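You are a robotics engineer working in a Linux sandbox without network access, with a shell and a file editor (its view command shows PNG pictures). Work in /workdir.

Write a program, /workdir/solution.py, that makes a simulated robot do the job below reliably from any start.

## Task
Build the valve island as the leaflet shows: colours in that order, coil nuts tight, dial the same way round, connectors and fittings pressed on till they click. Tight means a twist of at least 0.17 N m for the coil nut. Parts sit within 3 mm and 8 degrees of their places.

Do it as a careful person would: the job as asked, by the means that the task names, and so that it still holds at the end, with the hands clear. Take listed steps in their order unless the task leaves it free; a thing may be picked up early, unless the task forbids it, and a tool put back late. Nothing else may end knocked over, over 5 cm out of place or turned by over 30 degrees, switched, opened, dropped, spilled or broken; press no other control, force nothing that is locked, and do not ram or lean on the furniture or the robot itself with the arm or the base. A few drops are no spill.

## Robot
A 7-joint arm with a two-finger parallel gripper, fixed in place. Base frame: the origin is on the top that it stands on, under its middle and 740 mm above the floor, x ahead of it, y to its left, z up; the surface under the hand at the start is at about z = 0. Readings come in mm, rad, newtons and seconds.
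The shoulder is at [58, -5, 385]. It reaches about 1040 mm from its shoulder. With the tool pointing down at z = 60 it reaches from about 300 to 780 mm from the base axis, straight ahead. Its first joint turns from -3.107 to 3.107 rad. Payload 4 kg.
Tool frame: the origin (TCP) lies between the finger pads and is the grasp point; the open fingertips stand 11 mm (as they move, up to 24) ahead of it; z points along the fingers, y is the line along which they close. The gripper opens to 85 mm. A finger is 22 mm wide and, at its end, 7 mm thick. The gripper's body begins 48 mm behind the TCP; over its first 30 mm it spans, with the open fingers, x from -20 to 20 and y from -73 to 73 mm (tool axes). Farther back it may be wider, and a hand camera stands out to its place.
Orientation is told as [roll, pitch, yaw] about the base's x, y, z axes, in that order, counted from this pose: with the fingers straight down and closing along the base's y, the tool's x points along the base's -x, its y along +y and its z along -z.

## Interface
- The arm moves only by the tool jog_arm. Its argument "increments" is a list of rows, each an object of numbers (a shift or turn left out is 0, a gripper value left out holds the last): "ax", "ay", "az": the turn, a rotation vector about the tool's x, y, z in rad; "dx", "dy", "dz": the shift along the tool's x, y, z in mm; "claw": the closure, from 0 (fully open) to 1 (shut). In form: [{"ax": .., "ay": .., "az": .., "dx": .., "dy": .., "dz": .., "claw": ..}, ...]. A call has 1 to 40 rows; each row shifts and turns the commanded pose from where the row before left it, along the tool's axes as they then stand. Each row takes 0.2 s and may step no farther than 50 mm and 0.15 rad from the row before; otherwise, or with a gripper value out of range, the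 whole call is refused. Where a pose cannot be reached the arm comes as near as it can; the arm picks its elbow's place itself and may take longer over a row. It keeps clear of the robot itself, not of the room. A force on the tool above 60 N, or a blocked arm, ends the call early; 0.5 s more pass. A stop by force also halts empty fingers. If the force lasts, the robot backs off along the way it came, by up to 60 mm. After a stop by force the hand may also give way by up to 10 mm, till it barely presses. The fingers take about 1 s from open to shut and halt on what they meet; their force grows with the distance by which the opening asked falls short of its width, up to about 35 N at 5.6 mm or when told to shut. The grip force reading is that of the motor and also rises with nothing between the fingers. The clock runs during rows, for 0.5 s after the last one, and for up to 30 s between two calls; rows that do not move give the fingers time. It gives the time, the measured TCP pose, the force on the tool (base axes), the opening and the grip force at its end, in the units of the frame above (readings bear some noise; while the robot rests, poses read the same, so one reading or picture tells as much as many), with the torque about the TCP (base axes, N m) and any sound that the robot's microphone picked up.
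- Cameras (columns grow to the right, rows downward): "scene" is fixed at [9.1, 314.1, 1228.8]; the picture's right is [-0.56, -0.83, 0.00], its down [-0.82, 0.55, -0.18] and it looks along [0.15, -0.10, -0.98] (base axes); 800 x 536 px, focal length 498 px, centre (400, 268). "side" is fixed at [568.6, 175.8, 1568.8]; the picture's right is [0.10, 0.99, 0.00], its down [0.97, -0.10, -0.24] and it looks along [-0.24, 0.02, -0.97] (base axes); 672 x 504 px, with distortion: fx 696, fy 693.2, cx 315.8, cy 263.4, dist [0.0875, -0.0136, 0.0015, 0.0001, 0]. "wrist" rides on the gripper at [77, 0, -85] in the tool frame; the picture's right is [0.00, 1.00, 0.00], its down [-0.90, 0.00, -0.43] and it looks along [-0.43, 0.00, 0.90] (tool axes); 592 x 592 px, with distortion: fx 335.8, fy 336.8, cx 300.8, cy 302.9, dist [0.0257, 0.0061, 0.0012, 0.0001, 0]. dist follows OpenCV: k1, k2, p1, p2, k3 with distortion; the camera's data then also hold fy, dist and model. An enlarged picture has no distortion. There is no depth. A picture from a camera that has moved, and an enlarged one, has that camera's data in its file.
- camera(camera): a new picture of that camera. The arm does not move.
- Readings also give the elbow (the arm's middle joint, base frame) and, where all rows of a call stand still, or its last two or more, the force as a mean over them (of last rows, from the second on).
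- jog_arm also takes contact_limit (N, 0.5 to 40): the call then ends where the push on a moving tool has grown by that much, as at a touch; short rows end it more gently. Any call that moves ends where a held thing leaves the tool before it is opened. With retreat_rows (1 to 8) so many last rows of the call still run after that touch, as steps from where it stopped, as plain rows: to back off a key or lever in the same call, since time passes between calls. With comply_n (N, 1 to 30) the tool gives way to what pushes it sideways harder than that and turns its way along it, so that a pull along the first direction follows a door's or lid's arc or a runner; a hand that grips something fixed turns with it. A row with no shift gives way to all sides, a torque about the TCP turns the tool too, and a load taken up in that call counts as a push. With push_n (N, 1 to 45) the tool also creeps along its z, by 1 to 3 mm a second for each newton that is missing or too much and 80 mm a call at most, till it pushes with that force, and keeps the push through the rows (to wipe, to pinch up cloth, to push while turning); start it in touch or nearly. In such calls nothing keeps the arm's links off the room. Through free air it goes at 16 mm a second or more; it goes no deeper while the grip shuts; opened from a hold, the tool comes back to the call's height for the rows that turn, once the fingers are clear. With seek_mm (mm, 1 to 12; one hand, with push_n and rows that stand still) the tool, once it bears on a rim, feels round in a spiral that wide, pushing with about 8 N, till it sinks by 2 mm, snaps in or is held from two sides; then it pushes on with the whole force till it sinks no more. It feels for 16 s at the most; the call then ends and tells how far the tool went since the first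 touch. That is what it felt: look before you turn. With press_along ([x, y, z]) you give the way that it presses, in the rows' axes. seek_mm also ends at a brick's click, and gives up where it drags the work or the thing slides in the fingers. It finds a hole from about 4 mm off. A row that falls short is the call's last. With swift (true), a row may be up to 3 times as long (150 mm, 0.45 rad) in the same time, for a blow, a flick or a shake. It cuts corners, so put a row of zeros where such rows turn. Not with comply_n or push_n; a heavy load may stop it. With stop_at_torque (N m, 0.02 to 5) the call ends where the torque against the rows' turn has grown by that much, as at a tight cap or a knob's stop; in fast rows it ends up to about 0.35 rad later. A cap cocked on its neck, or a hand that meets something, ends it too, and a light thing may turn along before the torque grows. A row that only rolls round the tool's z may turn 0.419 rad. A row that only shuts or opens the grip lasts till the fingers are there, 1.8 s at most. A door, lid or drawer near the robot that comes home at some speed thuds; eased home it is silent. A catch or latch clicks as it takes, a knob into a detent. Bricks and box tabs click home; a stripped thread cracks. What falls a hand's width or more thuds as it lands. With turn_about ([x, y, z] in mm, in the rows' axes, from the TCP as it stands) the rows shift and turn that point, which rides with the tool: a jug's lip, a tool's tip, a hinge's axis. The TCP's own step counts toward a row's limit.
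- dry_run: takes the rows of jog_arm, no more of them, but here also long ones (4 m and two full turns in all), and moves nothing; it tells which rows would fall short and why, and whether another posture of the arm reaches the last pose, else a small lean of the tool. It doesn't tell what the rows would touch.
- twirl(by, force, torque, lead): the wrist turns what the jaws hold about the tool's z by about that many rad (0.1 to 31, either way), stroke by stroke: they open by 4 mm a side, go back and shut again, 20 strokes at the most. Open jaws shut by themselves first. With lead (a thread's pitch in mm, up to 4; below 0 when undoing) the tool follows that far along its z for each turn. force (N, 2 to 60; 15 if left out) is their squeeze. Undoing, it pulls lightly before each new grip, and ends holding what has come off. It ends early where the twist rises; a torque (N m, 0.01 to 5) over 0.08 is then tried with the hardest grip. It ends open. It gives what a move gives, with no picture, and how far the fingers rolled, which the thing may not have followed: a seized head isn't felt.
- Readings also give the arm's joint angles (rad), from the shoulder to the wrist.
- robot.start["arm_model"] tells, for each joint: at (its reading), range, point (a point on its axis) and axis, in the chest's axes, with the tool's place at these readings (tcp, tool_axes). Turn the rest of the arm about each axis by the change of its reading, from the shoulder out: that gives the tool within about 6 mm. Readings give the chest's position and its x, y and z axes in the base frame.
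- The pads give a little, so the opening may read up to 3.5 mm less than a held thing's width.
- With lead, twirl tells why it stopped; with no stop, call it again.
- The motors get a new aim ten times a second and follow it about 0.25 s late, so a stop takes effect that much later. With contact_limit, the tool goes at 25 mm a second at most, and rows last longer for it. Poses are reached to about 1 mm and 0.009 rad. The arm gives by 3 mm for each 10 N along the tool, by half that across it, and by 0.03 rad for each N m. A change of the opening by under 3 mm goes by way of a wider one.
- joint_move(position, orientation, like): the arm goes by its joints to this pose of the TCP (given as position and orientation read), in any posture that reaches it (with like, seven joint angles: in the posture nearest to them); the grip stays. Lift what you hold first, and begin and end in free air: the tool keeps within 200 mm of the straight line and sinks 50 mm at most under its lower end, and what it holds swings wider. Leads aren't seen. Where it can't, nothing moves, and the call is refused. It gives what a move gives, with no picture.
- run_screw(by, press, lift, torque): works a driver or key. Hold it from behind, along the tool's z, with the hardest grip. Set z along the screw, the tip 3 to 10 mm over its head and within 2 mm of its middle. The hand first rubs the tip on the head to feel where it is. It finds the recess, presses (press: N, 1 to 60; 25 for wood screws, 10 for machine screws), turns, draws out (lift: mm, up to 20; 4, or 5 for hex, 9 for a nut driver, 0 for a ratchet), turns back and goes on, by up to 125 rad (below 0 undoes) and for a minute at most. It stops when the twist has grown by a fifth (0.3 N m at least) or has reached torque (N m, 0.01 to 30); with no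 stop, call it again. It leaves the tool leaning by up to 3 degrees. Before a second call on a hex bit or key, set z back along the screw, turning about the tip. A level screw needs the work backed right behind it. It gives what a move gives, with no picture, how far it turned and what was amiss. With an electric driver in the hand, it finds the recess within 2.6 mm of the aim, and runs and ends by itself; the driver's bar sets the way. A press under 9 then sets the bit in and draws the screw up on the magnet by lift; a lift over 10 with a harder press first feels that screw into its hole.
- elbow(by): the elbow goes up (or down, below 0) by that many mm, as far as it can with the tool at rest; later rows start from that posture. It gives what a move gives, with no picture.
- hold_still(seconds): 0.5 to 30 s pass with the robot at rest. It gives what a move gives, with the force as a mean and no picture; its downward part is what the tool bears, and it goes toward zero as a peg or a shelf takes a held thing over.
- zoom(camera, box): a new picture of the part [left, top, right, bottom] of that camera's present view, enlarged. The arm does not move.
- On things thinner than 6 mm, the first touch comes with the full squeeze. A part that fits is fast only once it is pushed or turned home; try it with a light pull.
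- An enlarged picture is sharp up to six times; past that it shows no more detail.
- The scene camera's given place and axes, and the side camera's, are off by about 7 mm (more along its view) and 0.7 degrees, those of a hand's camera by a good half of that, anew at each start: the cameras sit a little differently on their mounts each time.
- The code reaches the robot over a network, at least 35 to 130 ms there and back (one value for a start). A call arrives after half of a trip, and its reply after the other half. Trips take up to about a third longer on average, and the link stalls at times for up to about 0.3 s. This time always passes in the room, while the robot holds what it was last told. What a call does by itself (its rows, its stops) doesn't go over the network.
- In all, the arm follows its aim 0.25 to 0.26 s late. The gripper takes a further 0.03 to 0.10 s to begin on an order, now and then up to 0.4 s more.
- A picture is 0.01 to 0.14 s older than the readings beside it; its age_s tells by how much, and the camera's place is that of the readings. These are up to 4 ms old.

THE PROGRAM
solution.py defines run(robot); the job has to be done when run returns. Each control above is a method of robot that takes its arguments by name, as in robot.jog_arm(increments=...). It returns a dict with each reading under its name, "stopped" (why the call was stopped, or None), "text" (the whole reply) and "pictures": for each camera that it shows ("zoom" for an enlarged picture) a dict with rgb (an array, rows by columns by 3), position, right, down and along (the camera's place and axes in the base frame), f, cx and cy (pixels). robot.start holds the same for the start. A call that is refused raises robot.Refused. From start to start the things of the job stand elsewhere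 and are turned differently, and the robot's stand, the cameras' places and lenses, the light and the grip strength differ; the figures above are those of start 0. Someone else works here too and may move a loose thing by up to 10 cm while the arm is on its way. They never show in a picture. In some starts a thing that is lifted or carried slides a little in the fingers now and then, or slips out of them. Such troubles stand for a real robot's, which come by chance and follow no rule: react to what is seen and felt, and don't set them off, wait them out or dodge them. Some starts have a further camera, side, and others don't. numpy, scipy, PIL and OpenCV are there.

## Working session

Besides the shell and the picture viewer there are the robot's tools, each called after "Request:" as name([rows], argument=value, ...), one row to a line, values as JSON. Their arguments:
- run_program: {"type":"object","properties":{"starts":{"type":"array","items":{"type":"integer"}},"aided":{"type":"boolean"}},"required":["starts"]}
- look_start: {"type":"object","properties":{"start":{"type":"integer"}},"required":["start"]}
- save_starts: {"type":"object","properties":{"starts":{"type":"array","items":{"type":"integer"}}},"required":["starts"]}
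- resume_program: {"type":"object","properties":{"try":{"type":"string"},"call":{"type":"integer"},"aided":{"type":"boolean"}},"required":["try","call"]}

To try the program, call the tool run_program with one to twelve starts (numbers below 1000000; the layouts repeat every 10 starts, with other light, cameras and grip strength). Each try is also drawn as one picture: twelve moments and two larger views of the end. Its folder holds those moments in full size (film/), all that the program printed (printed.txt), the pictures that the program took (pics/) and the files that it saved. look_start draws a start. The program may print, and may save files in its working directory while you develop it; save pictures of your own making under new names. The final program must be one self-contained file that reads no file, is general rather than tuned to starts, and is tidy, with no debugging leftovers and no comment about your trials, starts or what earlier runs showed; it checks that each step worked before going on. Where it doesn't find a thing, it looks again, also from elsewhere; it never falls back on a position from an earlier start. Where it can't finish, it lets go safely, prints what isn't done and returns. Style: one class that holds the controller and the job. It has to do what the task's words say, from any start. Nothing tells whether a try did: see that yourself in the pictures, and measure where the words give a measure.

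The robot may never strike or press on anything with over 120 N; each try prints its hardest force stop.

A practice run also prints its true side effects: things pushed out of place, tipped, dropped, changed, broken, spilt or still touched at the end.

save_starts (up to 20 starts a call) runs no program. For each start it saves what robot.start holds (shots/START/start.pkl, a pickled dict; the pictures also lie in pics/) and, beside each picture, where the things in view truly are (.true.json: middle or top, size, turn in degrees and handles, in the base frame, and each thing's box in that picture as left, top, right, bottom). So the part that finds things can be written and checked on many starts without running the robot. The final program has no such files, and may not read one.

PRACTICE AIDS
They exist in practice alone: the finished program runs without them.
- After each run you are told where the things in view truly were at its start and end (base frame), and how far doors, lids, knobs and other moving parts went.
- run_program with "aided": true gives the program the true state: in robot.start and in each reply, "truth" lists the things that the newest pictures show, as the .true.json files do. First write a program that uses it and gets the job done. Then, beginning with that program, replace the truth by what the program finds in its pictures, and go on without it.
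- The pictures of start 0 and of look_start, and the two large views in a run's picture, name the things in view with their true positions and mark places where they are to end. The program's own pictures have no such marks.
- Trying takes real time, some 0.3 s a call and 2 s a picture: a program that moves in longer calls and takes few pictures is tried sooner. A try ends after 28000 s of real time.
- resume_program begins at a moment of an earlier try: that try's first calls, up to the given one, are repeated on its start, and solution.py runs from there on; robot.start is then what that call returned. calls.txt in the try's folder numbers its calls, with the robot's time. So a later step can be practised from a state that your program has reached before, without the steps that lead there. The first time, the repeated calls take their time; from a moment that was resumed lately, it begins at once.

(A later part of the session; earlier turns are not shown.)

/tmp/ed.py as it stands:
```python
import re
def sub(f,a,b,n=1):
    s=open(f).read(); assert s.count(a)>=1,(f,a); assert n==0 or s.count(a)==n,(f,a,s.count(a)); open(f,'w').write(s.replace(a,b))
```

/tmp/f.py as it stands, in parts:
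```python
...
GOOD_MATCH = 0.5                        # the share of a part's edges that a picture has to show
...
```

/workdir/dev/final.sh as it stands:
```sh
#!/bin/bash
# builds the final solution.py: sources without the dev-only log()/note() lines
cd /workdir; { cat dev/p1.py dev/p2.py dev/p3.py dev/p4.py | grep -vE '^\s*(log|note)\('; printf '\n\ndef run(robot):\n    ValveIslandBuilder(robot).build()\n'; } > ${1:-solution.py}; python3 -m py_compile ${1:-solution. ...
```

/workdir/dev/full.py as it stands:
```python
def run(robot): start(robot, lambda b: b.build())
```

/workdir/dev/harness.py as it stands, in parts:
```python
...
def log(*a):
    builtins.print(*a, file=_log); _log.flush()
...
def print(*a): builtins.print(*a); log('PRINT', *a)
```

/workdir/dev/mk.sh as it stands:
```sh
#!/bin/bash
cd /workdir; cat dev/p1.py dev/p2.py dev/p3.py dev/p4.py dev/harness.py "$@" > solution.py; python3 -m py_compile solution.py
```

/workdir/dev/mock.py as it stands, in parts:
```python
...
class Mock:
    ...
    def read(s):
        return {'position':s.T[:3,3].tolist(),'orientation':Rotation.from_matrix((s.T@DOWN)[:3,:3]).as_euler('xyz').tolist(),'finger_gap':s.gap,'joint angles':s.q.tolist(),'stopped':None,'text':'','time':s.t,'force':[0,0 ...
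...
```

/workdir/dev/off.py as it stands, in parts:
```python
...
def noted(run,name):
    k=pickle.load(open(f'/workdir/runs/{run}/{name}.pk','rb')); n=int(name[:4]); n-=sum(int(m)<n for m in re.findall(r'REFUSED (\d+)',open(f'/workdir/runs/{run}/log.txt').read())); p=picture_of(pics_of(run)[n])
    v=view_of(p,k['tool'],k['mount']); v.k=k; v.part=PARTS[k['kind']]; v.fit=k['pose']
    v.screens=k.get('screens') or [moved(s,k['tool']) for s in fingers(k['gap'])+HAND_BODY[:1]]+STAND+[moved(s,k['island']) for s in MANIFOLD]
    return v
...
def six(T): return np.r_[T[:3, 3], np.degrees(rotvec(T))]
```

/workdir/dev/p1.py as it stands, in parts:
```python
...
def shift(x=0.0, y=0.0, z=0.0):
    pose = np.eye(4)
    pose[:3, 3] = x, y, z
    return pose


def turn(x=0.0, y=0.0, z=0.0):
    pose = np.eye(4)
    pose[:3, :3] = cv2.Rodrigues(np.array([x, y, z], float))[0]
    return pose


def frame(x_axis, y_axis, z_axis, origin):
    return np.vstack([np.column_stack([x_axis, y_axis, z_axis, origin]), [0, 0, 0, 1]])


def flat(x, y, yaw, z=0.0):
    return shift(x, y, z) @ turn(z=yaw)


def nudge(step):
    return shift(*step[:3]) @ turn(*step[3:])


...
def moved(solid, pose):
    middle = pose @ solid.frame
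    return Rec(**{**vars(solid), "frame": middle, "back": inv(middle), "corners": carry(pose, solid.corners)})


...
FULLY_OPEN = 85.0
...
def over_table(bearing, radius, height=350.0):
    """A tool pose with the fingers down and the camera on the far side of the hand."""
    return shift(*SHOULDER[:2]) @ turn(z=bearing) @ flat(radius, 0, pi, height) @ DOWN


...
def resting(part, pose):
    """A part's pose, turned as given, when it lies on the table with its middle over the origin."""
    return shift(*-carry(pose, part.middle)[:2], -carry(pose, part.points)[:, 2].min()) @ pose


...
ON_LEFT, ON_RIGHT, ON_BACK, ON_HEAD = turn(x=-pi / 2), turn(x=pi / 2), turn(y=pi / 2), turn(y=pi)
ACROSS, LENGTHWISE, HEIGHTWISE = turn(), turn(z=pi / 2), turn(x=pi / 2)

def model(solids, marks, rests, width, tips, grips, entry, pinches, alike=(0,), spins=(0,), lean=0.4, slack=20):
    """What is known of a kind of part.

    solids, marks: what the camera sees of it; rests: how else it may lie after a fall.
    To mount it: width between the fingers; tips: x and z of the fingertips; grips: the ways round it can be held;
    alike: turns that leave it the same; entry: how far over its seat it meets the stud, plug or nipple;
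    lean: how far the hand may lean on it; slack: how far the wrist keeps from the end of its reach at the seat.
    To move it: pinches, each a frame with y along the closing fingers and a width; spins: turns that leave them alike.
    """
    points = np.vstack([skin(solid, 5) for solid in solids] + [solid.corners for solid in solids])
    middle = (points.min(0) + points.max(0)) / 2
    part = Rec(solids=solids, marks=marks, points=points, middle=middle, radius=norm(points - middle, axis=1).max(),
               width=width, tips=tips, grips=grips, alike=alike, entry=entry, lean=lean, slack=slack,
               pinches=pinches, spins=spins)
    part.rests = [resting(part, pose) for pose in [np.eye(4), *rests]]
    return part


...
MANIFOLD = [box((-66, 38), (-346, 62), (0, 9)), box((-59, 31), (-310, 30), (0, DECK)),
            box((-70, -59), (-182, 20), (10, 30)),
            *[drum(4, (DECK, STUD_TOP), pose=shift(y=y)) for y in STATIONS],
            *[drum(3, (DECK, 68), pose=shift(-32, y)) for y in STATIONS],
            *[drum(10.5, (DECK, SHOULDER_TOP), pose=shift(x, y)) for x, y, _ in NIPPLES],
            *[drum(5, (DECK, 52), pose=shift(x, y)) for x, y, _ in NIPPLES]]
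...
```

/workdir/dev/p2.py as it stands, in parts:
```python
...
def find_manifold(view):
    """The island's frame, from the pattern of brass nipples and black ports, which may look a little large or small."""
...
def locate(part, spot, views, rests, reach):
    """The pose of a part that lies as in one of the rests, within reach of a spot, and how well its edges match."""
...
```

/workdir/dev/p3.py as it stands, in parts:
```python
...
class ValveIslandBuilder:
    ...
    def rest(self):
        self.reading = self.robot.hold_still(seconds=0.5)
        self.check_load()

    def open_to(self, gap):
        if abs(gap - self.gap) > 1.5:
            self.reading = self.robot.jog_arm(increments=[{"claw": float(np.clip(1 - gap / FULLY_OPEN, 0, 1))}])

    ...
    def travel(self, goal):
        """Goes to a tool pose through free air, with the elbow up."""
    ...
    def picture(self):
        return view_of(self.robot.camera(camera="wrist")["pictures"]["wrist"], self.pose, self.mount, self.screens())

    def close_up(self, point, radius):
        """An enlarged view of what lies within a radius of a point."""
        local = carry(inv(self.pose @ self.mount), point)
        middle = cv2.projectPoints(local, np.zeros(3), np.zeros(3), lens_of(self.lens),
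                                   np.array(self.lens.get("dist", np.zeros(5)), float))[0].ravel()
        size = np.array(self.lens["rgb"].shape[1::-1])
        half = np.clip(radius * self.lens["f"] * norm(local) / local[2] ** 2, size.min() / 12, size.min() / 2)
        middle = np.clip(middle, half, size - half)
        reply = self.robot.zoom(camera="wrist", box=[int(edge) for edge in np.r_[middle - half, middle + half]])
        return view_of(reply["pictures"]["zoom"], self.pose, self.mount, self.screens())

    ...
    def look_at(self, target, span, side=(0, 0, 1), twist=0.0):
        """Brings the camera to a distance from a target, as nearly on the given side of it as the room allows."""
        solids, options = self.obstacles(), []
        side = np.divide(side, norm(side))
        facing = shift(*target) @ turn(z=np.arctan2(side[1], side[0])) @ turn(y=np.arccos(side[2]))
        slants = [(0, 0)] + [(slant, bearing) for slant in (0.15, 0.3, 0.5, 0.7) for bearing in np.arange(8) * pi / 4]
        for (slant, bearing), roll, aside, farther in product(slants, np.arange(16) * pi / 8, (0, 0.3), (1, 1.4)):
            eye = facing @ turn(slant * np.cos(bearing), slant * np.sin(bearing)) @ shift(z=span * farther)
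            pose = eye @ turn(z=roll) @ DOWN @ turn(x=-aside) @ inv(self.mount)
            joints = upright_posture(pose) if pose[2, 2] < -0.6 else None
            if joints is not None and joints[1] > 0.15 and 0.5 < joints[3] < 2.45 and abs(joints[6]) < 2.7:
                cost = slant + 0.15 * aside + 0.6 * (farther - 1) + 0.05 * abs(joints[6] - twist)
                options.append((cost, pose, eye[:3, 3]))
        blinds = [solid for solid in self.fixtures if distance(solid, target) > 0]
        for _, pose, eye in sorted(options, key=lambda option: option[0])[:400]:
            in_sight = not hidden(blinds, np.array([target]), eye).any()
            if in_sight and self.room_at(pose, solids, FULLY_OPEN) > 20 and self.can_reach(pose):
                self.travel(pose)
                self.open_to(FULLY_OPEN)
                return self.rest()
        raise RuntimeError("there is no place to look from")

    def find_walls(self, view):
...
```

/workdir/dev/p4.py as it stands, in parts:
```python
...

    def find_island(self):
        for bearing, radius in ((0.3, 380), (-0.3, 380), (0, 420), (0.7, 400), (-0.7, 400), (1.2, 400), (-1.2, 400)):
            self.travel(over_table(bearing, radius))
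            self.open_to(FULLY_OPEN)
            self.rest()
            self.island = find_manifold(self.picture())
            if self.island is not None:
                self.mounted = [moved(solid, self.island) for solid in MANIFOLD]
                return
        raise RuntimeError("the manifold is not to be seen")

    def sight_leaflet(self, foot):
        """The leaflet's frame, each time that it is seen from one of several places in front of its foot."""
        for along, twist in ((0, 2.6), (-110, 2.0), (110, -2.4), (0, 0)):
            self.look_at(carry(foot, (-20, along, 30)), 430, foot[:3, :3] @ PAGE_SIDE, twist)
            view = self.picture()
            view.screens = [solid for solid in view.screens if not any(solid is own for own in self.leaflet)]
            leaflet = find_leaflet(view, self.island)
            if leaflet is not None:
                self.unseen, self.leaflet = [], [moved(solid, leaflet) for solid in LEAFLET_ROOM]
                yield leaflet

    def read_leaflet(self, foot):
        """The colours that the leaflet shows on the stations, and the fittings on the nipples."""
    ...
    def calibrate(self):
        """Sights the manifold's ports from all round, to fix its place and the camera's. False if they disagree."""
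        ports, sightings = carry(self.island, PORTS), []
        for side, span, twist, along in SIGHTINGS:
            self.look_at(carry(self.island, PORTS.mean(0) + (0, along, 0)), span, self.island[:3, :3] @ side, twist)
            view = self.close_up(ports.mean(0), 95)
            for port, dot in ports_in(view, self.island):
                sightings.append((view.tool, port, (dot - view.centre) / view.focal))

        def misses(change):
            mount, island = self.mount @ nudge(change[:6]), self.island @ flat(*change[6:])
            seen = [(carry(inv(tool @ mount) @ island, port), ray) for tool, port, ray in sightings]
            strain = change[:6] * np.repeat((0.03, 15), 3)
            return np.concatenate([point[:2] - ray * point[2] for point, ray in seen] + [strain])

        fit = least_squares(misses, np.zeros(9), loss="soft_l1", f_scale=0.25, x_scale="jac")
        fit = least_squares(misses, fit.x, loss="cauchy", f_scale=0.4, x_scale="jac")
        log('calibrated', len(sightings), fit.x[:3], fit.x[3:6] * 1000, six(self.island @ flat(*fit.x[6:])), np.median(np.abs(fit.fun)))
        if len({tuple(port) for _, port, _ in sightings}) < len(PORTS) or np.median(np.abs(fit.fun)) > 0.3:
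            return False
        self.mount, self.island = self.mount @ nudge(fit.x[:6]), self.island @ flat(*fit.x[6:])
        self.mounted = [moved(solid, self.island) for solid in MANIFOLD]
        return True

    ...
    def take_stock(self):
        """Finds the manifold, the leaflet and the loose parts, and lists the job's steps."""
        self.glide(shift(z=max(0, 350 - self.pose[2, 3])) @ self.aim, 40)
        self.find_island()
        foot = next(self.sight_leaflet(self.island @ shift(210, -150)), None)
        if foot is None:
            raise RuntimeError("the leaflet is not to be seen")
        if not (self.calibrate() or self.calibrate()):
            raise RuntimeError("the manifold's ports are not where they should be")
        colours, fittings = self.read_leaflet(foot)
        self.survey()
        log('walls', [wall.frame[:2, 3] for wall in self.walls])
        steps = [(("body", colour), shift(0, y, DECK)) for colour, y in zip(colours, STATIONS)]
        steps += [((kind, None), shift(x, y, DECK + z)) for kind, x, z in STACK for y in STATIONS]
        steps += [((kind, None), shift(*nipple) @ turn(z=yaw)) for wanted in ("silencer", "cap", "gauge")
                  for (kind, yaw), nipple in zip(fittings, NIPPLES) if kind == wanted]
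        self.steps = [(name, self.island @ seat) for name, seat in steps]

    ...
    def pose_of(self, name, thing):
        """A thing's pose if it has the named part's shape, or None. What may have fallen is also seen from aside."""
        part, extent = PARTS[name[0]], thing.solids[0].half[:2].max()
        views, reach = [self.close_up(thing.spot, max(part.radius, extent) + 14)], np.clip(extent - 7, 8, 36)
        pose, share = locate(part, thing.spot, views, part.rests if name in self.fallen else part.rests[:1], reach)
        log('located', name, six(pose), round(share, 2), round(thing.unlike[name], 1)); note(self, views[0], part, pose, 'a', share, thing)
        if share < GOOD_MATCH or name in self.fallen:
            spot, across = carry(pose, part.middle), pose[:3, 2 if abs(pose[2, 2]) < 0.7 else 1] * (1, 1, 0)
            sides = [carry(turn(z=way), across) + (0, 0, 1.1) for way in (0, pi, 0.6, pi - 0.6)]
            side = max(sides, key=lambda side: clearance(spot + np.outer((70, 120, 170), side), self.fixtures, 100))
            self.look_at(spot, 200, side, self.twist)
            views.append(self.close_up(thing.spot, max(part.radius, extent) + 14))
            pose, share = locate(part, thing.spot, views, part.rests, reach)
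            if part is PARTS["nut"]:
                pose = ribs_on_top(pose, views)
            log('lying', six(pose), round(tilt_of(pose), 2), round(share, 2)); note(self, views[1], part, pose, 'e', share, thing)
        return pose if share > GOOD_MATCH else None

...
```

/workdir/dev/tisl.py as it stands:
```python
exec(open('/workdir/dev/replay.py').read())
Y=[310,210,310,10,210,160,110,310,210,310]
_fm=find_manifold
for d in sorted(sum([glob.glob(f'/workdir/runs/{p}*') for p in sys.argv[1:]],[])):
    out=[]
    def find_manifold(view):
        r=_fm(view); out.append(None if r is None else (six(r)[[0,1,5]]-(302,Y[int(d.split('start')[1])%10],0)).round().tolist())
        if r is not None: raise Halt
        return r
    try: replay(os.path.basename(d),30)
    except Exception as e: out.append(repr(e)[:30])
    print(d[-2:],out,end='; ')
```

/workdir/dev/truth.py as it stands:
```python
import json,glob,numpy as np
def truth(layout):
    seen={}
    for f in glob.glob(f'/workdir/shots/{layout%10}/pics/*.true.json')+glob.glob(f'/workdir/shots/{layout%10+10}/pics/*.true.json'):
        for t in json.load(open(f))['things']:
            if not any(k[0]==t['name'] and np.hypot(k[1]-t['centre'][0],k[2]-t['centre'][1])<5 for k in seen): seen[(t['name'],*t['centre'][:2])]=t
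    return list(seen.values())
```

```bash
cd /workdir; cat > /tmp/e.py <<'E'
import sys; sys.path.insert(0,'/tmp')
from ed import sub
f='dev/p4.py'
s=open(f).read()
a=s.index('    def find_island(self):'); b=s.index('    def sight_leaflet(')
s=s[:a]+'''    def place_island(self, island):
        self.island, self.mounted = island, [moved(solid, island) for solid in MANIFOLD]

    def find_island(self):
        """Looks for the manifold and the leaflet till close looks bear out what is seen. Gives the leaflet's frame."""
        for bearing, radius in ((0.3, 380), (-0.3, 380), (0, 420), (0.7, 400), (-0.7, 400), (1.2, 400), (-1.2, 400)):
            island = find_manifold(self.picture_from(over_table(bearing, radius)))
            if island is not None:
                self.place_island(island)
                foot = next(self.sight_leaflet(island @ shift(210, -150)), None)
                if foot is not None and self.calibrate():
                    return foot
        raise RuntimeError("the manifold and the leaflet are not to be made out")

'''+s[b:]
open(f,'w').write(s)
sub(f,'''        self.mount, self.island = self.mount @ nudge(fit.x[:6]), self.island @ flat(*fit.x[6:])
        self.mounted = [moved(solid, self.island) for solid in MANIFOLD]
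''','''        self.mount = self.mount @ nudge(fit.x[:6])
        self.place_island(self.island @ flat(*fit.x[6:]))
''')
sub(f,'''                self.travel(pose)
                self.open_to(FULLY_OPEN)
                self.rest()
                view = self.picture()
''','''                view = self.picture_from(pose)
''')
sub(f,'''        self.find_island()
        foot = next(self.sight_leaflet(self.island @ shift(210, -150)), None)
        if foot is None:
            raise RuntimeError("the leaflet is not to be seen")
        if not (self.calibrate() or self.calibrate()):
            raise RuntimeError("the manifold's ports are not where they should be")
        colours, fittings = self.read_leaflet(foot)
''','''        colours, fittings = self.read_leaflet(self.find_island())
''')
f='dev/p3.py'
sub(f,'''    def close_up(self, point, radius):''','''    def stand_at(self, pose):
        """Comes to rest at a tool pose, with the fingers out of the camera's way."""
        self.travel(pose)
        self.open_to(FULLY_OPEN)
        self.rest()

    def picture_from(self, pose):
        self.stand_at(pose)
        return self.picture()

    def close_up(self, point, radius):''')
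sub(f,'''                self.travel(pose)
                self.open_to(FULLY_OPEN)
                return self.rest()
''','''                return self.stand_at(pose)
''')
E
python3 /tmp/e.py; L=runs/035_start78/log.txt; n=$(grep -n "PRINT connector: it slipped" $L | head -1 | cut -d: -f1); m=$(grep -n "PRINT connector: it slipped" $L | tail -1 | cut -d: -f1); sed -n "$((n-8)),$((n))p" $L | sed 's/ q \[.*\]  */ /' | cut -c1-200;  sed -n "$((n)),$((m))p" $L | grep -v "^   " | cut -c1-150 | head -70
```

```text
   769 jog_arm 13 {'contact_limit': 5} t 1622.9 [390.3, -93.3, 31.0] [0.004, 0.005, 1.143] F [0.0, -0.2, -0.1] T [-0.01, 0.0, -0.02] gap 35.6 0.0 
   770 hold_still 0 {'seconds': 0.5} t 1624.0 [390.5, -93.5, 31.4] [0.004, 0.005, 1.143] F [-0.2, 0.2, 0.4] T [0.0, 0.05, -0.01] gap 35.6 0.1 
confirm [-0.2   0.1   0.    0.    0.   -0.01] 0.89
   772 jog_arm 1  t 1625.4 [390.4, -93.5, 31.4] [0.004, 0.005, 1.143] F [-0.3, -0.2, 0.0] T [-0.01, 0.02, 0.05] gap 21.9 21.9 
   773 jog_arm 6  t 1627.2 [391.4, -92.9, 90.8] [0.004, 0.005, 1.143] F [-0.4, -0.2, 0.1] T [0.02, -0.01, 0.01] gap 21.9 22.2 
   774 joint_move 0  t 1628.8 [391.4, -93.6, 169.9] [0.002, 0.005, 1.143] F [0.1, 0.2, -0.7] T [0.02, -0.02, -0.07] gap 21.9 21.7 dq 0.02  
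   775 joint_move 0  t 1631.6 [319.0, 161.8, 169.4] [0.01, 0.01, 2.711] F [0.2, 0.9, 0.2] T [0.07, 0.08, -0.05] gap 0.1 17.9 dq 0.21 the held thing left the tool; the commanded pose is now the measure
   776 jog_arm 1  t 1633.0 [320.1, 161.4, 169.7] [0.011, 0.011, 2.707] F [-0.9, 0.6, -0.2] T [0.0, -0.01, -0.01] gap 29.8 0.1 
PRINT connector: it slipped out of the fingers
PRINT connector: it slipped out of the fingers
located ('connector', None) [ 483.11 -123.54   10.9    -2.56 -126.11  126.11] 0.38 0.8
lying [ 483.1  -123.62   10.9    -2.27 -126.24  126.24] 1.57 0.28
located ('connector', None) [ 376.28 -254.22    0.      0.      0.    -35.7 ] 0.73 0.4
lying [ 376.37 -254.24    0.      0.      0.    -35.65] 0.0 0.74
alone (('connector', None), np.float64(0.3))
take [ 376.37 -254.24   31.01    0.     -0.    144.35] hold [  0.    -0.    31.01   0.    -0.   180.  ]
confirm [-0.01  0.11  0.    0.    0.    0.53] 0.84
confirm [-0.38  0.06  0.    0.    0.   -0.01] 0.91
in hand [ 0.12 -0.29  0.    0.03 -0.07 -0.05] 0.89 wide [-0.39 -0.25 -0.73  0.05 -0.32 -0.05] 0.87 gap 22.1
over [  0.38   0.83 -10.61   0.03   0.07   0.06]
click 0.903208324012212 [-1.0, 1.9, 9.5]
fastened True 0.9 [0.2, 0.5, -2.6]
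seated [ 0.3  -0.03  0.83  0.    0.    0.21] 0.88
===== ('connector', None) 1732.2 1698
located ('connector', None) [ 489.66 -123.81   10.9    89.99    1.34    1.34] 0.39 0.8
lying [ 492.97 -149.66   10.9     1.42 -126.63 -126.63] 1.57 0.32
located ('connector', None) [ 295.56 -257.61    0.      0.      0.    -53.78] 0.77 0.2
lying [ 295.58 -257.71    0.      0.      0.    -53.68] 0.0 0.76
alone (('connector', None), np.float64(0.3))
take [ 296.15 -258.48   30.99    2.53   -1.28  126.3 ] hold [  0.96   0.    30.99   3.6   -0.   179.96]
confirm [-0.4   0.11  0.    0.    0.    0.33] 0.85
confirm [-0.18  0.12  0.    0.    0.   -0.  ] 0.91
in hand [ 0.02 -0.19  0.01  0.08 -0.22  0.03] 0.88 wide [-0.45 -0.2  -0.65  0.09 -0.61  0.01] 0.9 gap 22.0
over [ -0.63  -0.05 -12.     0.08   0.33   0.1 ]
click 1.1189391892462623 [-0.8, -2.1, 9.3]
fastened True 1.1 [-2.9, 0.1, -2.5]
seated [ 0.63 -0.14  1.7   0.    0.   -0.38] 0.9
===== ('connector', None) 1825.1 1797
located ('connector', None) [ 491.71 -149.88   10.9     3.19 -125.8  -125.8 ] 0.4 0.8
lying [ 498.98 -134.02    9.83   -3.03  -57.24   -5.54] 1.0 0.34
located ('connector', None) [  39.76 -173.23    0.     -0.     -0.   -145.64] 0.75 0.2
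lying [  39.73 -173.36    0.     -0.     -0.   -145.02] 0.0 0.74
alone (('connector', None), np.float64(0.3))
move [  46.63 -176.26   32.29   24.48  -12.75  123.06] lean 0.39 width 30 to tilt 0.0
confirm [ 0.38 -0.44  0.    0.    0.    0.49] 0.82
confirm [-0.28 -0.7   0.    0.    0.   -0.01] 0.83
in hand [ 0.43 -0.22  0.11  0.17  0.04 -0.02] 0.84 wide [ 0.43 -0.43 -0.1   0.55  0.06  0.  ] 0.86 gap 29.8
located ('connector', None) [ 313.74 -258.      0.     -0.     -0.   -135.57] 0.76 0.1
lying [ 313.96 -257.83    0.     -0.     -0.   -134.04] 0.0 0.72
alone (('connector', None), np.float64(0.5))
take [ 311.96 -259.9    30.84    2.76   -6.5    45.91] hold [  2.87   0.    30.84  10.79  -0.   179.68]
confirm [ 0.13 -0.15  0.    0.    0.   -0.42] 0.83
confirm [-0.24  0.06  0.    0.    0.   -0.01] 0.88
in hand [-0.34 -0.05  0.07 -0.02 -0.28 -0.04] 0.87 wide [-1.33 -0.07 -1.1  -0.03 -0.85  0.02] 0.86 gap 22.0
over [ -1.43  -0.16 -11.29  -0.05  -0.12   0.21]
click 1.2852416004531761 [-2.3, 2.4, 9.1]
fastened True 1.2 [-0.4, 0.2, 0.4]
seated [-0.98  0.38  0.51  0.    0.    0.64] 0.89
===== ('connector', None) 1973.3 1938
located ('connector', None) [ 489.56 -123.81   10.9    89.99    1.57    1.57] 0.41 0.8
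lying [ 491.06 -123.66   10.9    89.96   -3.05   -3.05] 1.57 0.31
located ('connector', None) [ 489.38 -117.87   10.9    -3.05  125.87 -125.87] 0.51 1.2
lying [ 490.28 -117.82   10.9    -0.08 -127.24  127.24] 1.57 0.37
located ('connector', None) [ 497.78 -132.02   10.9    67.64  -71.78  -71.78] 0.46 0.6
lying [ 497.74 -132.45   10.9    67.69  -71.7   -71.7 ] 1.57 0.32
located ('connector', None) [ 468.28    8.83   10.9  -122.5     9.83  122.5 ] 0.34 3.5
lying [ 468.71    9.87   10.9  -123.92    7.07  123.92] 1.57 0.29
located ('connector', None) [ 442.05 -218.74   10.9   -53.1    89.97  -89.97] 0.44 2.7
lying [ 458.32 -223.41   10.9    68.36  -70.7   -70.7 ] 1.57 0.38
located ('connector', None) [ 498.39 -387.68   10.9    16.17   88.94  -16.17] 0.35 3.4
lying [ 533.29 -397.93   10.9   -73.57  -62.13   62.13] 1.57 0.27
located ('connector', None) [ 499.05 -132.74    9.83   -1.48  -57.28   -2.71] 0.39 0.8
lying [ 498.89 -133.88    9.83   -2.93  -57.24   -5.36] 1.0 0.32
located ('connector', None) [ 460.08 -222.13    9.83   22.    -54.35   40.27] 0.37 2.6
lying [ 453.04 -230.51   26.    -67.54  166.85    0.  ] 3.14 0.34
located ('connector', None) [ 531.57 -405.21   10.9  -116.81   19.86  116.81] 0.26 3.8
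lying [ 532.21 -404.16   10.9  -117.61   18.54  117.61] 1.57 0.28
located ('connector', None) [464.21  21.35  10.9   99.95  42.79 -99.95] 0.26 3.6
lying [462.76  23.16  10.9   95.73  47.38 -95.73] 1.57 0.29
```

```bash
cd /workdir; L=runs/035_start78/log.txt; n=$(grep -n "PRINT connector: it slipped" $L | head -1 | cut -d: -f1); m=$(grep -n "PRINT connector: it slipped" $L | tail -1 | cut -d: -f1); sed -n "$((n)),$((m+40))p" $L | grep -v "^   " | tail -n +71 | grep -E "PRINT|alone|move|take|\[ ?(48|49|50)[0-9]" | cut -c1-120 | head -40; ls runs/035_start78/*.jpg | xargs -n1 basename | tr '\n' ' ' | cut -c1-900; cat dev/v.py
```

```text
PRINT connector: it is not to be found
located ('connector', None) [ 498.95 -132.9     9.83   -1.87  -57.27   -3.42] 0.39 0.7
lying [ 498.78 -133.9     9.83   -3.17  -57.24   -5.79] 1.0 0.32
located ('connector', None) [ 490.64 -128.05   26.    179.54   12.91   -0.  ] 0.44 1.1
lying [ 491.55 -119.21   10.9    -4.65 -125.11  125.11] 1.57 0.35
located ('connector', None) [ 497.48 -132.09   10.9    67.54  -71.94  -71.94] 0.43 0.6
lying [ 497.46 -132.57   10.9    67.57  -71.88  -71.88] 1.57 0.32
located ('connector', None) [ 493.37 -149.39   10.9   -89.99    1.54   -1.54] 0.38 0.8
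lying [ 498.06 -136.21    9.83   -6.46  -57.04  -11.82] 1.0 0.31
PRINT connector: it is not to be found
located ('connector', None) [ 494.22 -123.77   10.9    89.99   -1.74   -1.74] 0.42 0.8
lying [ 493.17 -149.84   10.9     0.49  127.06  127.06] 1.57 0.31
located ('connector', None) [ 490.84 -144.7    10.9     4.29 -125.28 -125.28] 0.49 1.0
lying [ 485.75 -146.91   14.84  -71.9   -38.12  -51.58] 1.36 0.75
alone (('connector', None), np.float64(0.9))
move [ 476.12 -137.22   34.22  -46.31  -16.36  166.93] lean 0.57 width 26 to tilt 1.57
alone (('connector', None), np.float64(0.4))
move [ 335.51 -250.26   26.85  -52.38  -21.7  -126.46] lean 0.79 width 30 to tilt 0.0
PRINT connector: it slipped out of the fingers
alone (('connector', None), np.float64(0.6))
take [ 359.25 -378.53   30.71    3.65   -8.68   45.54] hold [  3.83   0.    30.71  14.38  -0.   179.42]
0787a.jpg 0791e.jpg 0839a.jpg 0843e.jpg 0891a.jpg 0895e.jpg 0967a.jpg 0971e.jpg 1016e.jpg 1056a.jpg 1059e.jpg 1063a.jpg 1066e.jpg 1070a.jpg 1073e.jpg 1077a.jpg 1081e.jpg 1120a.jpg 1123e.jpg 1127a.jpg 1130e.jpg 1135a.jpg 1139e.jpg 1144a.jpg 1147e.jpg 1151a.jpg 1154e.jpg 1158a.jpg 1161e.jpg 1201a.jpg 1204e.jpg 1244a.jpg 1247e.jpg 1251a.jpg 1254e.jpg 1261a.jpg 1264e.jpg 1271a.jpg 1275e.jpg 1314a.jpg 1317e.jpg 1321a.jpg 1325e.jpg 1331a.jpg 1334e.jpg 1340a.jpg 1344e.jpg 1349a.jpg 1352e.jpg 1356a.jpg 1360e.jpg 1399a.jpg 
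exec(open('/workdir/dev/off.py').read())
items=[a.split(':') for a in sys.argv[2:]]; ims=[]
for run,n in items:
    run=run if '_' in run else '023_start'+run
    v=noted(run,n); ims.append(draw(v,v.part,v.fit,f'{run[-2:]} {n} {v.k["share"]:.2f}'))
grid(ims,int(sys.argv[1]),400)
```

```bash
cd /workdir; r=035_start78; ls runs/$r/*.pk | xargs -n1 basename | awk '$0>"1390"' | head -8 | tr '\n' ' '; python3 dev/v.py 3 $r:0787a $r:0791e $r:0971e $r:1016e $r:1123e $r:1247e
```

```text
1399a.pk 1404e.pk 1408b.pk 1411b.pk 1418c.pk 1421c.pk 1430a.pk 1435e.pk 
```

View /tmp/m.png

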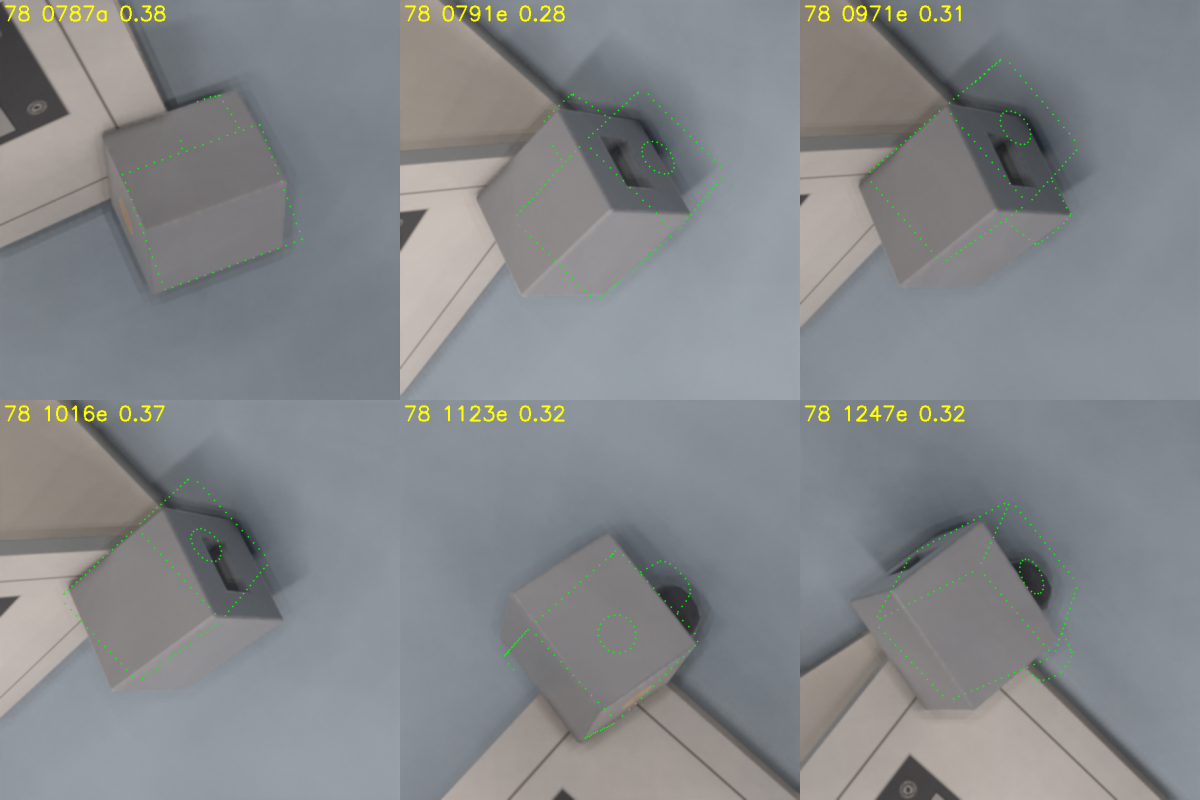

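```bash
cd /workdir; cat dev/off.py | head -40; cat > /tmp/t.py <<'E'
exec(open('/workdir/dev/off.py').read())
import time
run='035_start78'
names=sorted(os.path.basename(f)[:-3] for f in glob.glob(f'/workdir/runs/{run}/*.pk') if os.path.basename(f)[0].isdigit())
pairs=[(a,b) for a,b in zip(names,names[1:]) if a[-1]=='a' and b[-1]=='e' and int(a[:4])>780]
for a,b in pairs[int(sys.argv[1])::2]:
    va,vb=noted(run,a),noted(run,b); part=va.part; th=va.k['thing']
    if vb.k['share']>0.5 and a!='1399a': continue
    reach=np.clip(th.solids[0].half[:2].max()-7,8,36)
    leans=[resting(part, turn(*tilt) @ rest) for rest in part.rests for tilt in ((0.6,0),(-0.6,0),(0,0.6),(0,-0.6))]
    t=time.time(); pose,share=locate(part,th.spot,[va,vb],leans,reach)
    print(a,th.spot.round(),round(vb.k['share'],2),'->',round(share,2),six(pose).round(),round(time.time()-t))
E
(python3 /tmp/t.py 0 > /tmp/o0 2>&1 &  python3 /tmp/t.py 1 > /tmp/o1 2>&1; wait); cat /tmp/o0 /tmp/o1 | sort
```

```text
import sys,pickle,glob,time
sys.path.insert(0,'/workdir/dev')
exec(open('/workdir/dev/p1.py').read()+open('/workdir/dev/p2.py').read())
from truth import truth
np.set_printoptions(precision=2, suppress=True, linewidth=220)
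def tool_of(p):
    T=shift(*p['tcp']); T[:3,:3]=Rotation.from_euler('xyz',p['ori']).as_matrix(); return T@DOWN
def load(f,mount=None):
    p=pickle.load(open(f,'rb')); T=p['tool'] if 'tool' in p else tool_of(p)
    if mount is None: mount=p.get('mount')
    if mount is None:
        C=np.eye(4); C[:3]=np.column_stack([p[k] for k in ('right','down','along','position')]); mount=inv(T)@C
    v=view_of(p,T,mount); v.p=p; return v
def bgr(v,g=0.7): return np.ascontiguousarray((255*(np.clip(np.exp(v.tone)-6,0,255)/255)**g).astype(np.uint8)[...,::-1])
def grid(ims,cols,size,out='/tmp/m.png'):
    ims=[cv2.resize(i,(size,int(size*i.shape[0]/i.shape[1])),interpolation=cv2.INTER_AREA) for i in ims]
    while len(ims)%cols: ims.append(np.zeros_like(ims[0]))
    cv2.imwrite(out,np.vstack([np.hstack(ims[i:i+cols]) for i in range(0,len(ims),cols)]))
import re
def calibrated(run,name):
    L=open(f'{run}/log.txt').read(); m=re.search(r'calibrated \d+ \[(.*?)\] \[(.*?)\] \[(.*?)\]',L)
    p=pickle.load(open(f'{run}/{name}.pkl','rb'))
    if not m: return load(f'{run}/{name}.pkl')
    x=np.r_[np.array(m[1].split(),float),np.array(m[2].split(),float)/1000]; I=np.array(m[3].split(),float)
    v=load(f'{run}/{name}.pkl',p['mount']@nudge(x)); v.p['island']=flat(I[0],I[1],np.radians(I[5])); return v

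import json,os
def pics_of(run):
    run='/workdir/runs/'+run
    calls=[int(l.split()[0]) for l in open(run+'/calls.txt') if l.split()[3] in('camera','zoom')]
    files=sorted([f for f in glob.glob(run+'/pics/*.png') if not os.path.basename(f).startswith('000_')],key=lambda f:int(os.path.basename(f).split('_')[0]))
    assert len(calls)==len(files),(len(calls),len(files))
    return dict(zip(calls,files))
def picture_of(f):
    p=json.load(open(f[:-4]+'.json')); p['rgb']=cv2.imread(f)[...,::-1]; return p
def noted(run,name):
    k=pickle.load(open(f'/workdir/runs/{run}/{name}.pk','rb')); n=int(name[:4]); n-=sum(int(m)<n for m in re.findall(r'REFUSED (\d+)',open(f'/workdir/runs/{run}/log.txt').read())); p=picture_of(pics_of(run)[n])
    v=view_of(p,k['tool'],k['mount']); v.k=k; v.part=PARTS[k['kind']]; v.fit=k['pose']
    v.screens=k.get('screens') or [moved(s,k['tool']) for s in fingers(k['gap'])+HAND_BODY[:1]]+STAND+[moved(s,k['island']) for s in MANIFOLD]
    return v
0787a [ 484. -135.   14.] 0.28 -> 0.78 [ 486. -147.   15.  -30.  -97. -121.] 18
0839a [ 485. -135.   14.] 0.32 -> 0.78 [ 486. -147.   15.  -30.  -97. -121.] 19
0891a [ 485. -135.   14.] 0.34 -> 0.78 [ 486. -147.   15.  -31.  -98. -121.] 20
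0967a [ 481. -138.   14.] 0.31 -> 0.77 [ 486. -147.   15.  -30.  -97. -121.] 19
1011a [ 483. -136.   14.] 0.37 -> 0.75 [ 486. -147.   15.  -72.  -38.  -51.] 20
1056a [ 478. -131.   14.] 0.32 -> 0.8 [ 487. -122.   20.   30. -122.   96.] 19
1063a [449.  12.  14.] 0.29 -> 0.28 [452.  25.  20.  55. -79.  53.] 20
1070a [ 447. -227.   14.] 0.38 -> 0.39 [ 450. -237.   20.  -87.  -58.  -85.] 20
1077a [ 516. -395.   14.] 0.27 -> 0.27 [ 533. -394.   15. -108.  -39.  111.] 18
1120a [ 481. -138.   14.] 0.32 -> 0.71 [ 487. -122.   20.   30. -121.   97.] 20
1127a [ 448. -226.   14.] 0.34 -> 0.37 [ 435. -216.   15.   58.   70.   26.] 20
1135a [ 515. -396.   14.] 0.28 -> 0.23 [ 515. -399.    6.   49.    6. -159.] 18
1144a [449.  10.  14.] 0.29 -> 0.27 [ 452.    9.    6.   32.   24. -103.] 24
1151a [ 217. -340.   14.] 0.32 -> 0.28 [ 230. -350.   20.  -31.  -88.  -30.] 17
1158a [ 485. -135.   14.] 0.32 -> 0.75 [ 487. -122.   20.   30. -121.   97.] 24
1201a [ 483. -136.   14.] 0.35 -> 0.73 [ 486. -147.   15.  -30.  -97. -120.] 19
1244a [ 478. -131.   14.] 0.32 -> 0.78 [ 487. -122.   21.   31. -122.   96.] 22
1251a [ 446. -227.   14.] 0.37 -> 0.39 [ 449. -237.   20.  -88.  -57.  -86.] 24
1261a [449.  12.  14.] 0.27 -> 0.31 [465.  23.  14.  48. -42.  17.] 24
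1271a [ 516. -395.   14.] 0.26 -> 0.26 [ 533. -394.   15. -108.  -38.  111.] 24
1314a [ 481. -138.   14.] 0.31 -> 0.8 [ 486. -147.   15.  -30.  -97. -121.] 23
1321a [ 448. -226.   14.] 0.32 -> 0.38 [ 463. -218.   15.   57.  -71.  -27.] 23
1331a [ 515. -396.   14.] 0.29 -> 0.22 [ 513. -395.    6.  -28.   26.   91.] 20
1340a [449.  10.  14.] 0.31 -> 0.26 [465.  17.  28. 156.  47. -48.] 24
1349a [ 217. -340.   14.] 0.31 -> 0.29 [ 229. -351.   20.  -38.  -86.  -37.] 21
1356a [ 484. -135.   14.] 0.31 -> 0.77 [ 486. -147.   15.  -30.  -97. -121.] 22
1399a [ 482. -137.   14.] 0.75 -> 0.75 [ 486. -147.   15.  -72.  -38.  -51.] 22
```

```bash
cd /workdir; cat > /tmp/e.py <<'E'
import sys; sys.path.insert(0,'/tmp')
from ed import sub
sub('dev/p1.py','''    part.rests = [resting(part, pose) for pose in [np.eye(4), *rests]]
''','''    part.rests = [resting(part, pose) for pose in [np.eye(4), *rests]]
    part.propped = [resting(part, slant @ rest) for rest in part.rests for slant in SLANTS]
''')
sub('dev/p1.py','''ACROSS, LENGTHWISE,''','''SLANTS = turn(x=0.6), turn(x=-0.6), turn(y=0.6), turn(y=-0.6)       # of a part that has come to lean on something
ACROSS, LENGTHWISE,''')
sub('dev/p4.py','''            pose, share = locate(part, thing.spot, views, part.rests, reach)
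''','''            pose, share = locate(part, thing.spot, views, part.rests, reach)
            if share < GOOD_MATCH and name in self.fallen:
                pose, share = locate(part, thing.spot, views, part.propped, reach)
''')
E
grep -c "propped" dev/p1.py dev/p4.py; python3 /tmp/e.py; grep -n "def find_island" -A 12 dev/p4.py; dev/final.sh /tmp/f.py; awk 'length>120 {print NR": "length": "$0}' /tmp/f.py
```

```text
dev/p1.py:0
dev/p4.py:0
7:    def find_island(self):
8-        """Looks for the manifold and the leaflet till close looks bear out what is seen. Gives the leaflet's frame."""
9-        for bearing, radius in ((0.3, 380), (-0.3, 380), (0, 420), (0.7, 400), (-0.7, 400), (1.2, 400), (-1.2, 400)):
10-            island = find_manifold(self.picture_from(over_table(bearing, radius)))
11-            if island is not None:
12-                self.place_island(island)
13-                foot = next(self.sight_leaflet(island @ shift(210, -150)), None)
14-                if foot is not None and self.calibrate():
15-                    return foot
16-        raise RuntimeError("the manifold and the leaflet are not to be made out")
17-
18-    def sight_leaflet(self, foot):
19-        """The leaflet's frame, each time that it is seen from one of several places in front of its foot."""
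576: 121:             pairs = [(own, seen) for group, found in ((nipples, brass), (ports, dots)) for own in group for seen in found
```

```bash
cd /workdir; grep -h -B3 "lies badly" runs/035_start72/log.txt runs/035_start83/log.txt | grep -v "^   " | cut -c1-170; python3 - <<'E'
import glob,re,numpy as np
S=[];Cl=[]
for d in sorted(glob.glob('/workdir/runs/035*')):
    kind=None
    for l in open(d+'/log.txt'):
        if l.startswith('====='): kind=l.split("'")[1]
        if l.startswith('seated'):
            v=np.array(re.search(r'\[(.*)\]',l)[1].split(),float); S.append((kind,np.linalg.norm(v[:3]),abs(v[5]),float(l.split()[-1]),d[-2:]))
for k in ('body','coil','nut','connector','silencer','cap','gauge'):
    a=np.array([s[1:4] for s in S if s[0]==k]); print(k,len(a),'off max',a[:,0].max().round(2),'turn max',a[:,1].max().round(1),'share min',a[:,2].min())
E
```

```text
in hand [ 0.52  0.95  0.01 -0.1   0.01 -0.  ] 0.64 wide [ 1.71  0.18  2.82  1.82  3.4  -0.  ] 0.77 gap 17.8
PRINT silencer: it lies badly in the fingers
--
in hand [ 0.46 -0.57 -0.63  0.15  1.89  0.17] 0.7 wide [-1.22 -0.67 -2.79  0.08  4.33  0.04] 0.89 gap 30.1
PRINT blue body: it lies badly in the fingers
body 44 off max 1.19 turn max 0.4 share min 0.79
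coil 44 off max 1.02 turn max 0.6 share min 0.83
nut 44 off max 1.79 turn max 0.0 share min 0.66
connector 44 off max 1.96 turn max 1.7 share min 0.85
silencer 22 off max 1.0 turn max 0.0 share min 0.84
cap 11 off max 0.93 turn max 0.0 share min 0.82
gauge 11 off max 0.67 turn max 0.3 share min 0.87
```

```bash
cd /workdir; cat > dev/slips.py <<'E'
import glob,re,ast,sys,numpy as np
Y=[310,210,310,10,210,160,110,310,210,310]
for d in sorted(sum([glob.glob(f'/workdir/runs/{p}*') for p in sys.argv[1:]],[])):
    y0=Y[int(d.split('start')[1])%10]; calls=[]; 
    for l in open(d+'/log.txt'):
        m=re.match(r'   (\d+) (\w+) \d+ .*? t (\S+) (\[.*?\]) .* gap (\S+) (\S+)',l)
        if m: calls.append((m[2],float(m[3]),np.array(ast.literal_eval(m[4])),float(m[5]),float(m[6])))
        if 'slipped out' in l:
            k=max(i for i,c in enumerate(calls[:-1]) if c[4]>12 and c[3]>8); g=k
            while calls[g-1][4]>12 and calls[g-1][3]>8: g-=1
            a,b=calls[k],calls[k+1]
            def off(p): return np.hypot(max(243-p[0],p[0]-333,0),max(y0-310-p[1],p[1]-y0-30,0))
            print(d[-2:],l.split()[-7][:4],'t %.1f-%.1f'%(a[1]-calls[g][1],b[1]-calls[g][1]),'z %d'%b[2][2],'off %d>%d'%(off(a[2]),off(b[2])),end=' | ')
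E
python3 dev/slips.py 024 027 033 035
```

```text
51 body t 0.0-1.6 z 95 off 414>418 | 51 conn t 0.0-1.5 z 89 off 175>174 | 51 conn t 3.1-6.1 z 217 off 362>165 | 57 coil t 3.3-6.4 z 169 off 94>21 | 60 nut: t 0.0-1.8 z 87 off 290>289 | 60 nut: t 1.8-12.0 z 67 off 336>370 | 62 body t 0.0-1.7 z 93 off 263>267 | 62 body t 1.8-4.6 z 87 off 232>126 | 62 nut: t 1.8-3.2 z 129 off 303>303 | 62 nut: t 3.2-6.8 z 138 off 315>117 | 68 conn t 1.8-5.5 z 71 off 205>358 | 68 conn t 0.0-1.8 z 70 off 346>333 | 71 body t 0.0-1.9 z 92 off 89>83 | 71 coil t 3.1-7.2 z 167 off 262>122 | 71 nut: t 3.2-5.8 z 169 off 167>18 | 62 body t 3.3-6.3 z 168 off 267>110 | 71 body t 1.5-2.8 z 170 off 351>351 | 72 body t 2.8-5.4 z 169 off 355>189 | 72 coil t 0.0-1.7 z 94 off 43>43 | 72 coil t 1.8-3.2 z 170 off 98>97 | 72 nut: t 0.0-2.0 z 85 off 208>207 | 72 nut: t 1.8-4.2 z 170 off 205>206 | 72 nut: t 0.0-1.8 z 87 off 304>304 | 72 sile t 1.5-2.7 z 130 off 394>394 | 74 body t 1.7-3.7 z 260 off 326>327 | 74 coil t 0.0-2.1 z 91 off 260>262 | 74 nut: t 0.0-2.2 z 86 off 53>53 | 74 nut: t 0.0-2.3 z 86 off 52>52 | 78 coil t 0.0-1.9 z 87 off 85>84 | 78 conn t 3.4-6.2 z 169 off 58>0 | 78 conn t 4.0-10.7 z 170 off 125>263 | 83 coil t 1.6-4.0 z 320 off 275>274 | 83 conn t 6.4-9.1 z 168 off 80>0 | 
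```

View /workdir/runs/035_start72/film.png

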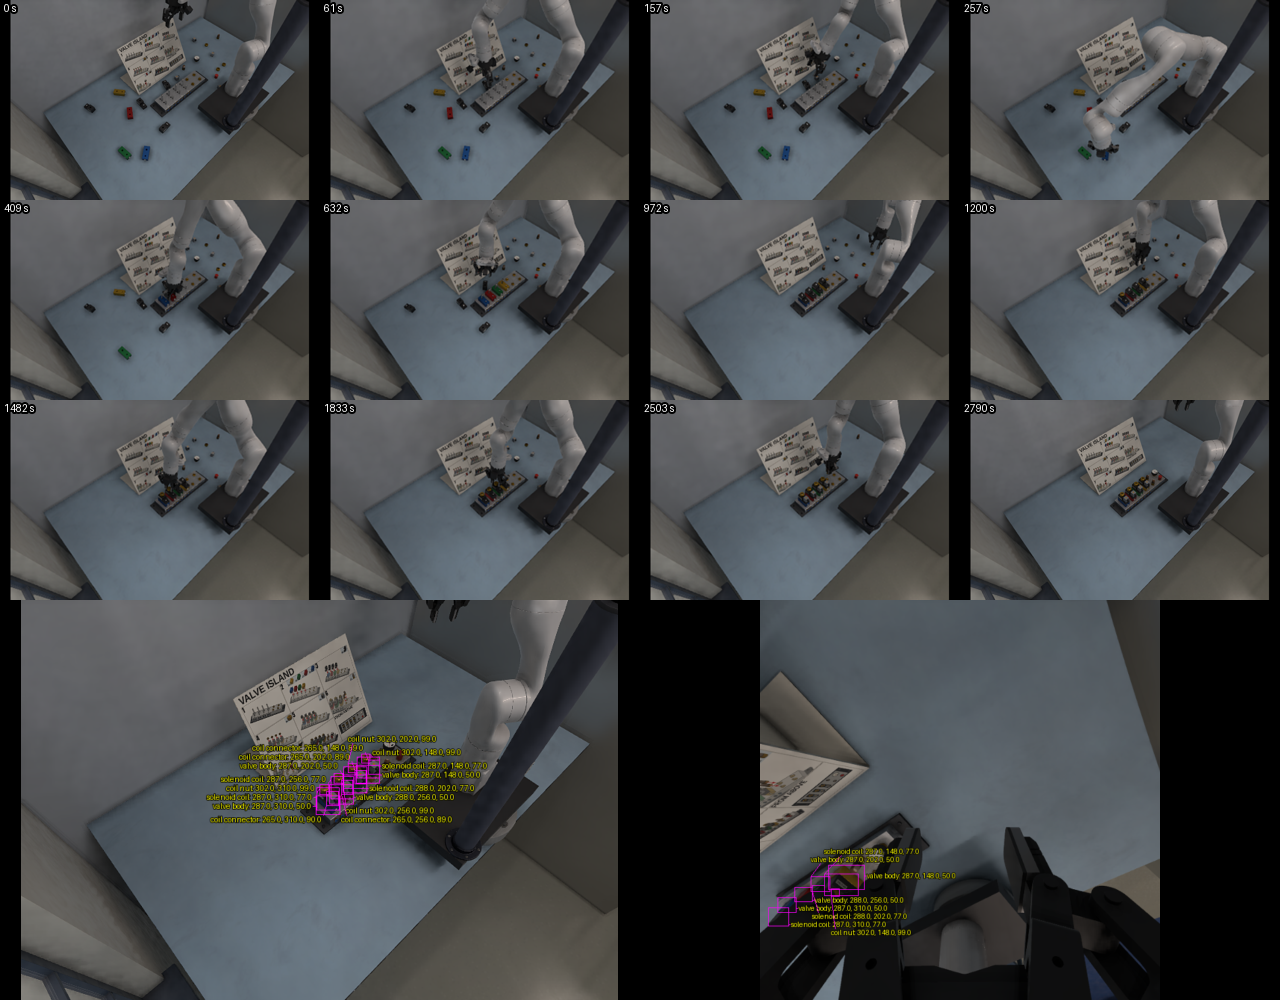

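```bash
cd /workdir; cat > /tmp/e.py <<'E'
import sys; sys.path.insert(0,'/tmp')
from ed import sub
sub('dev/p2.py','''            pairs = [(own, seen) for group, found in ((nipples, brass), (ports, dots)) for own in group for seen in found
''','''            pairs = [(own, seen) for own, seen in chain(product(nipples, brass), product(ports, dots))
''')
E
python3 /tmp/e.py; python3 dev/tisl.py 035_start7 2>&1 | tr -d '\n' | sed 's/\.0//g'; dev/mk.sh dev/full.py; for i in 1 2 3 4; do cp dev/p$i.py dev/p${i}_036.py; done; df -h /workdir | tail -1; du -sh runs
```

```text
72 [[1, 3, 1]]; 73 [[-4, -17, -0]]; 74 [[8, -1, 0]]; 75 [[1, 1, -0]]; 76 [[-2, 2, 0]]; 77 [[5, 2, -0]]; 78 [[0, -0, 0]]; 79 [[-1, -1, 1]]; /dev/vda        252G  6.7G   75G   9% /
5.2G	runs
```

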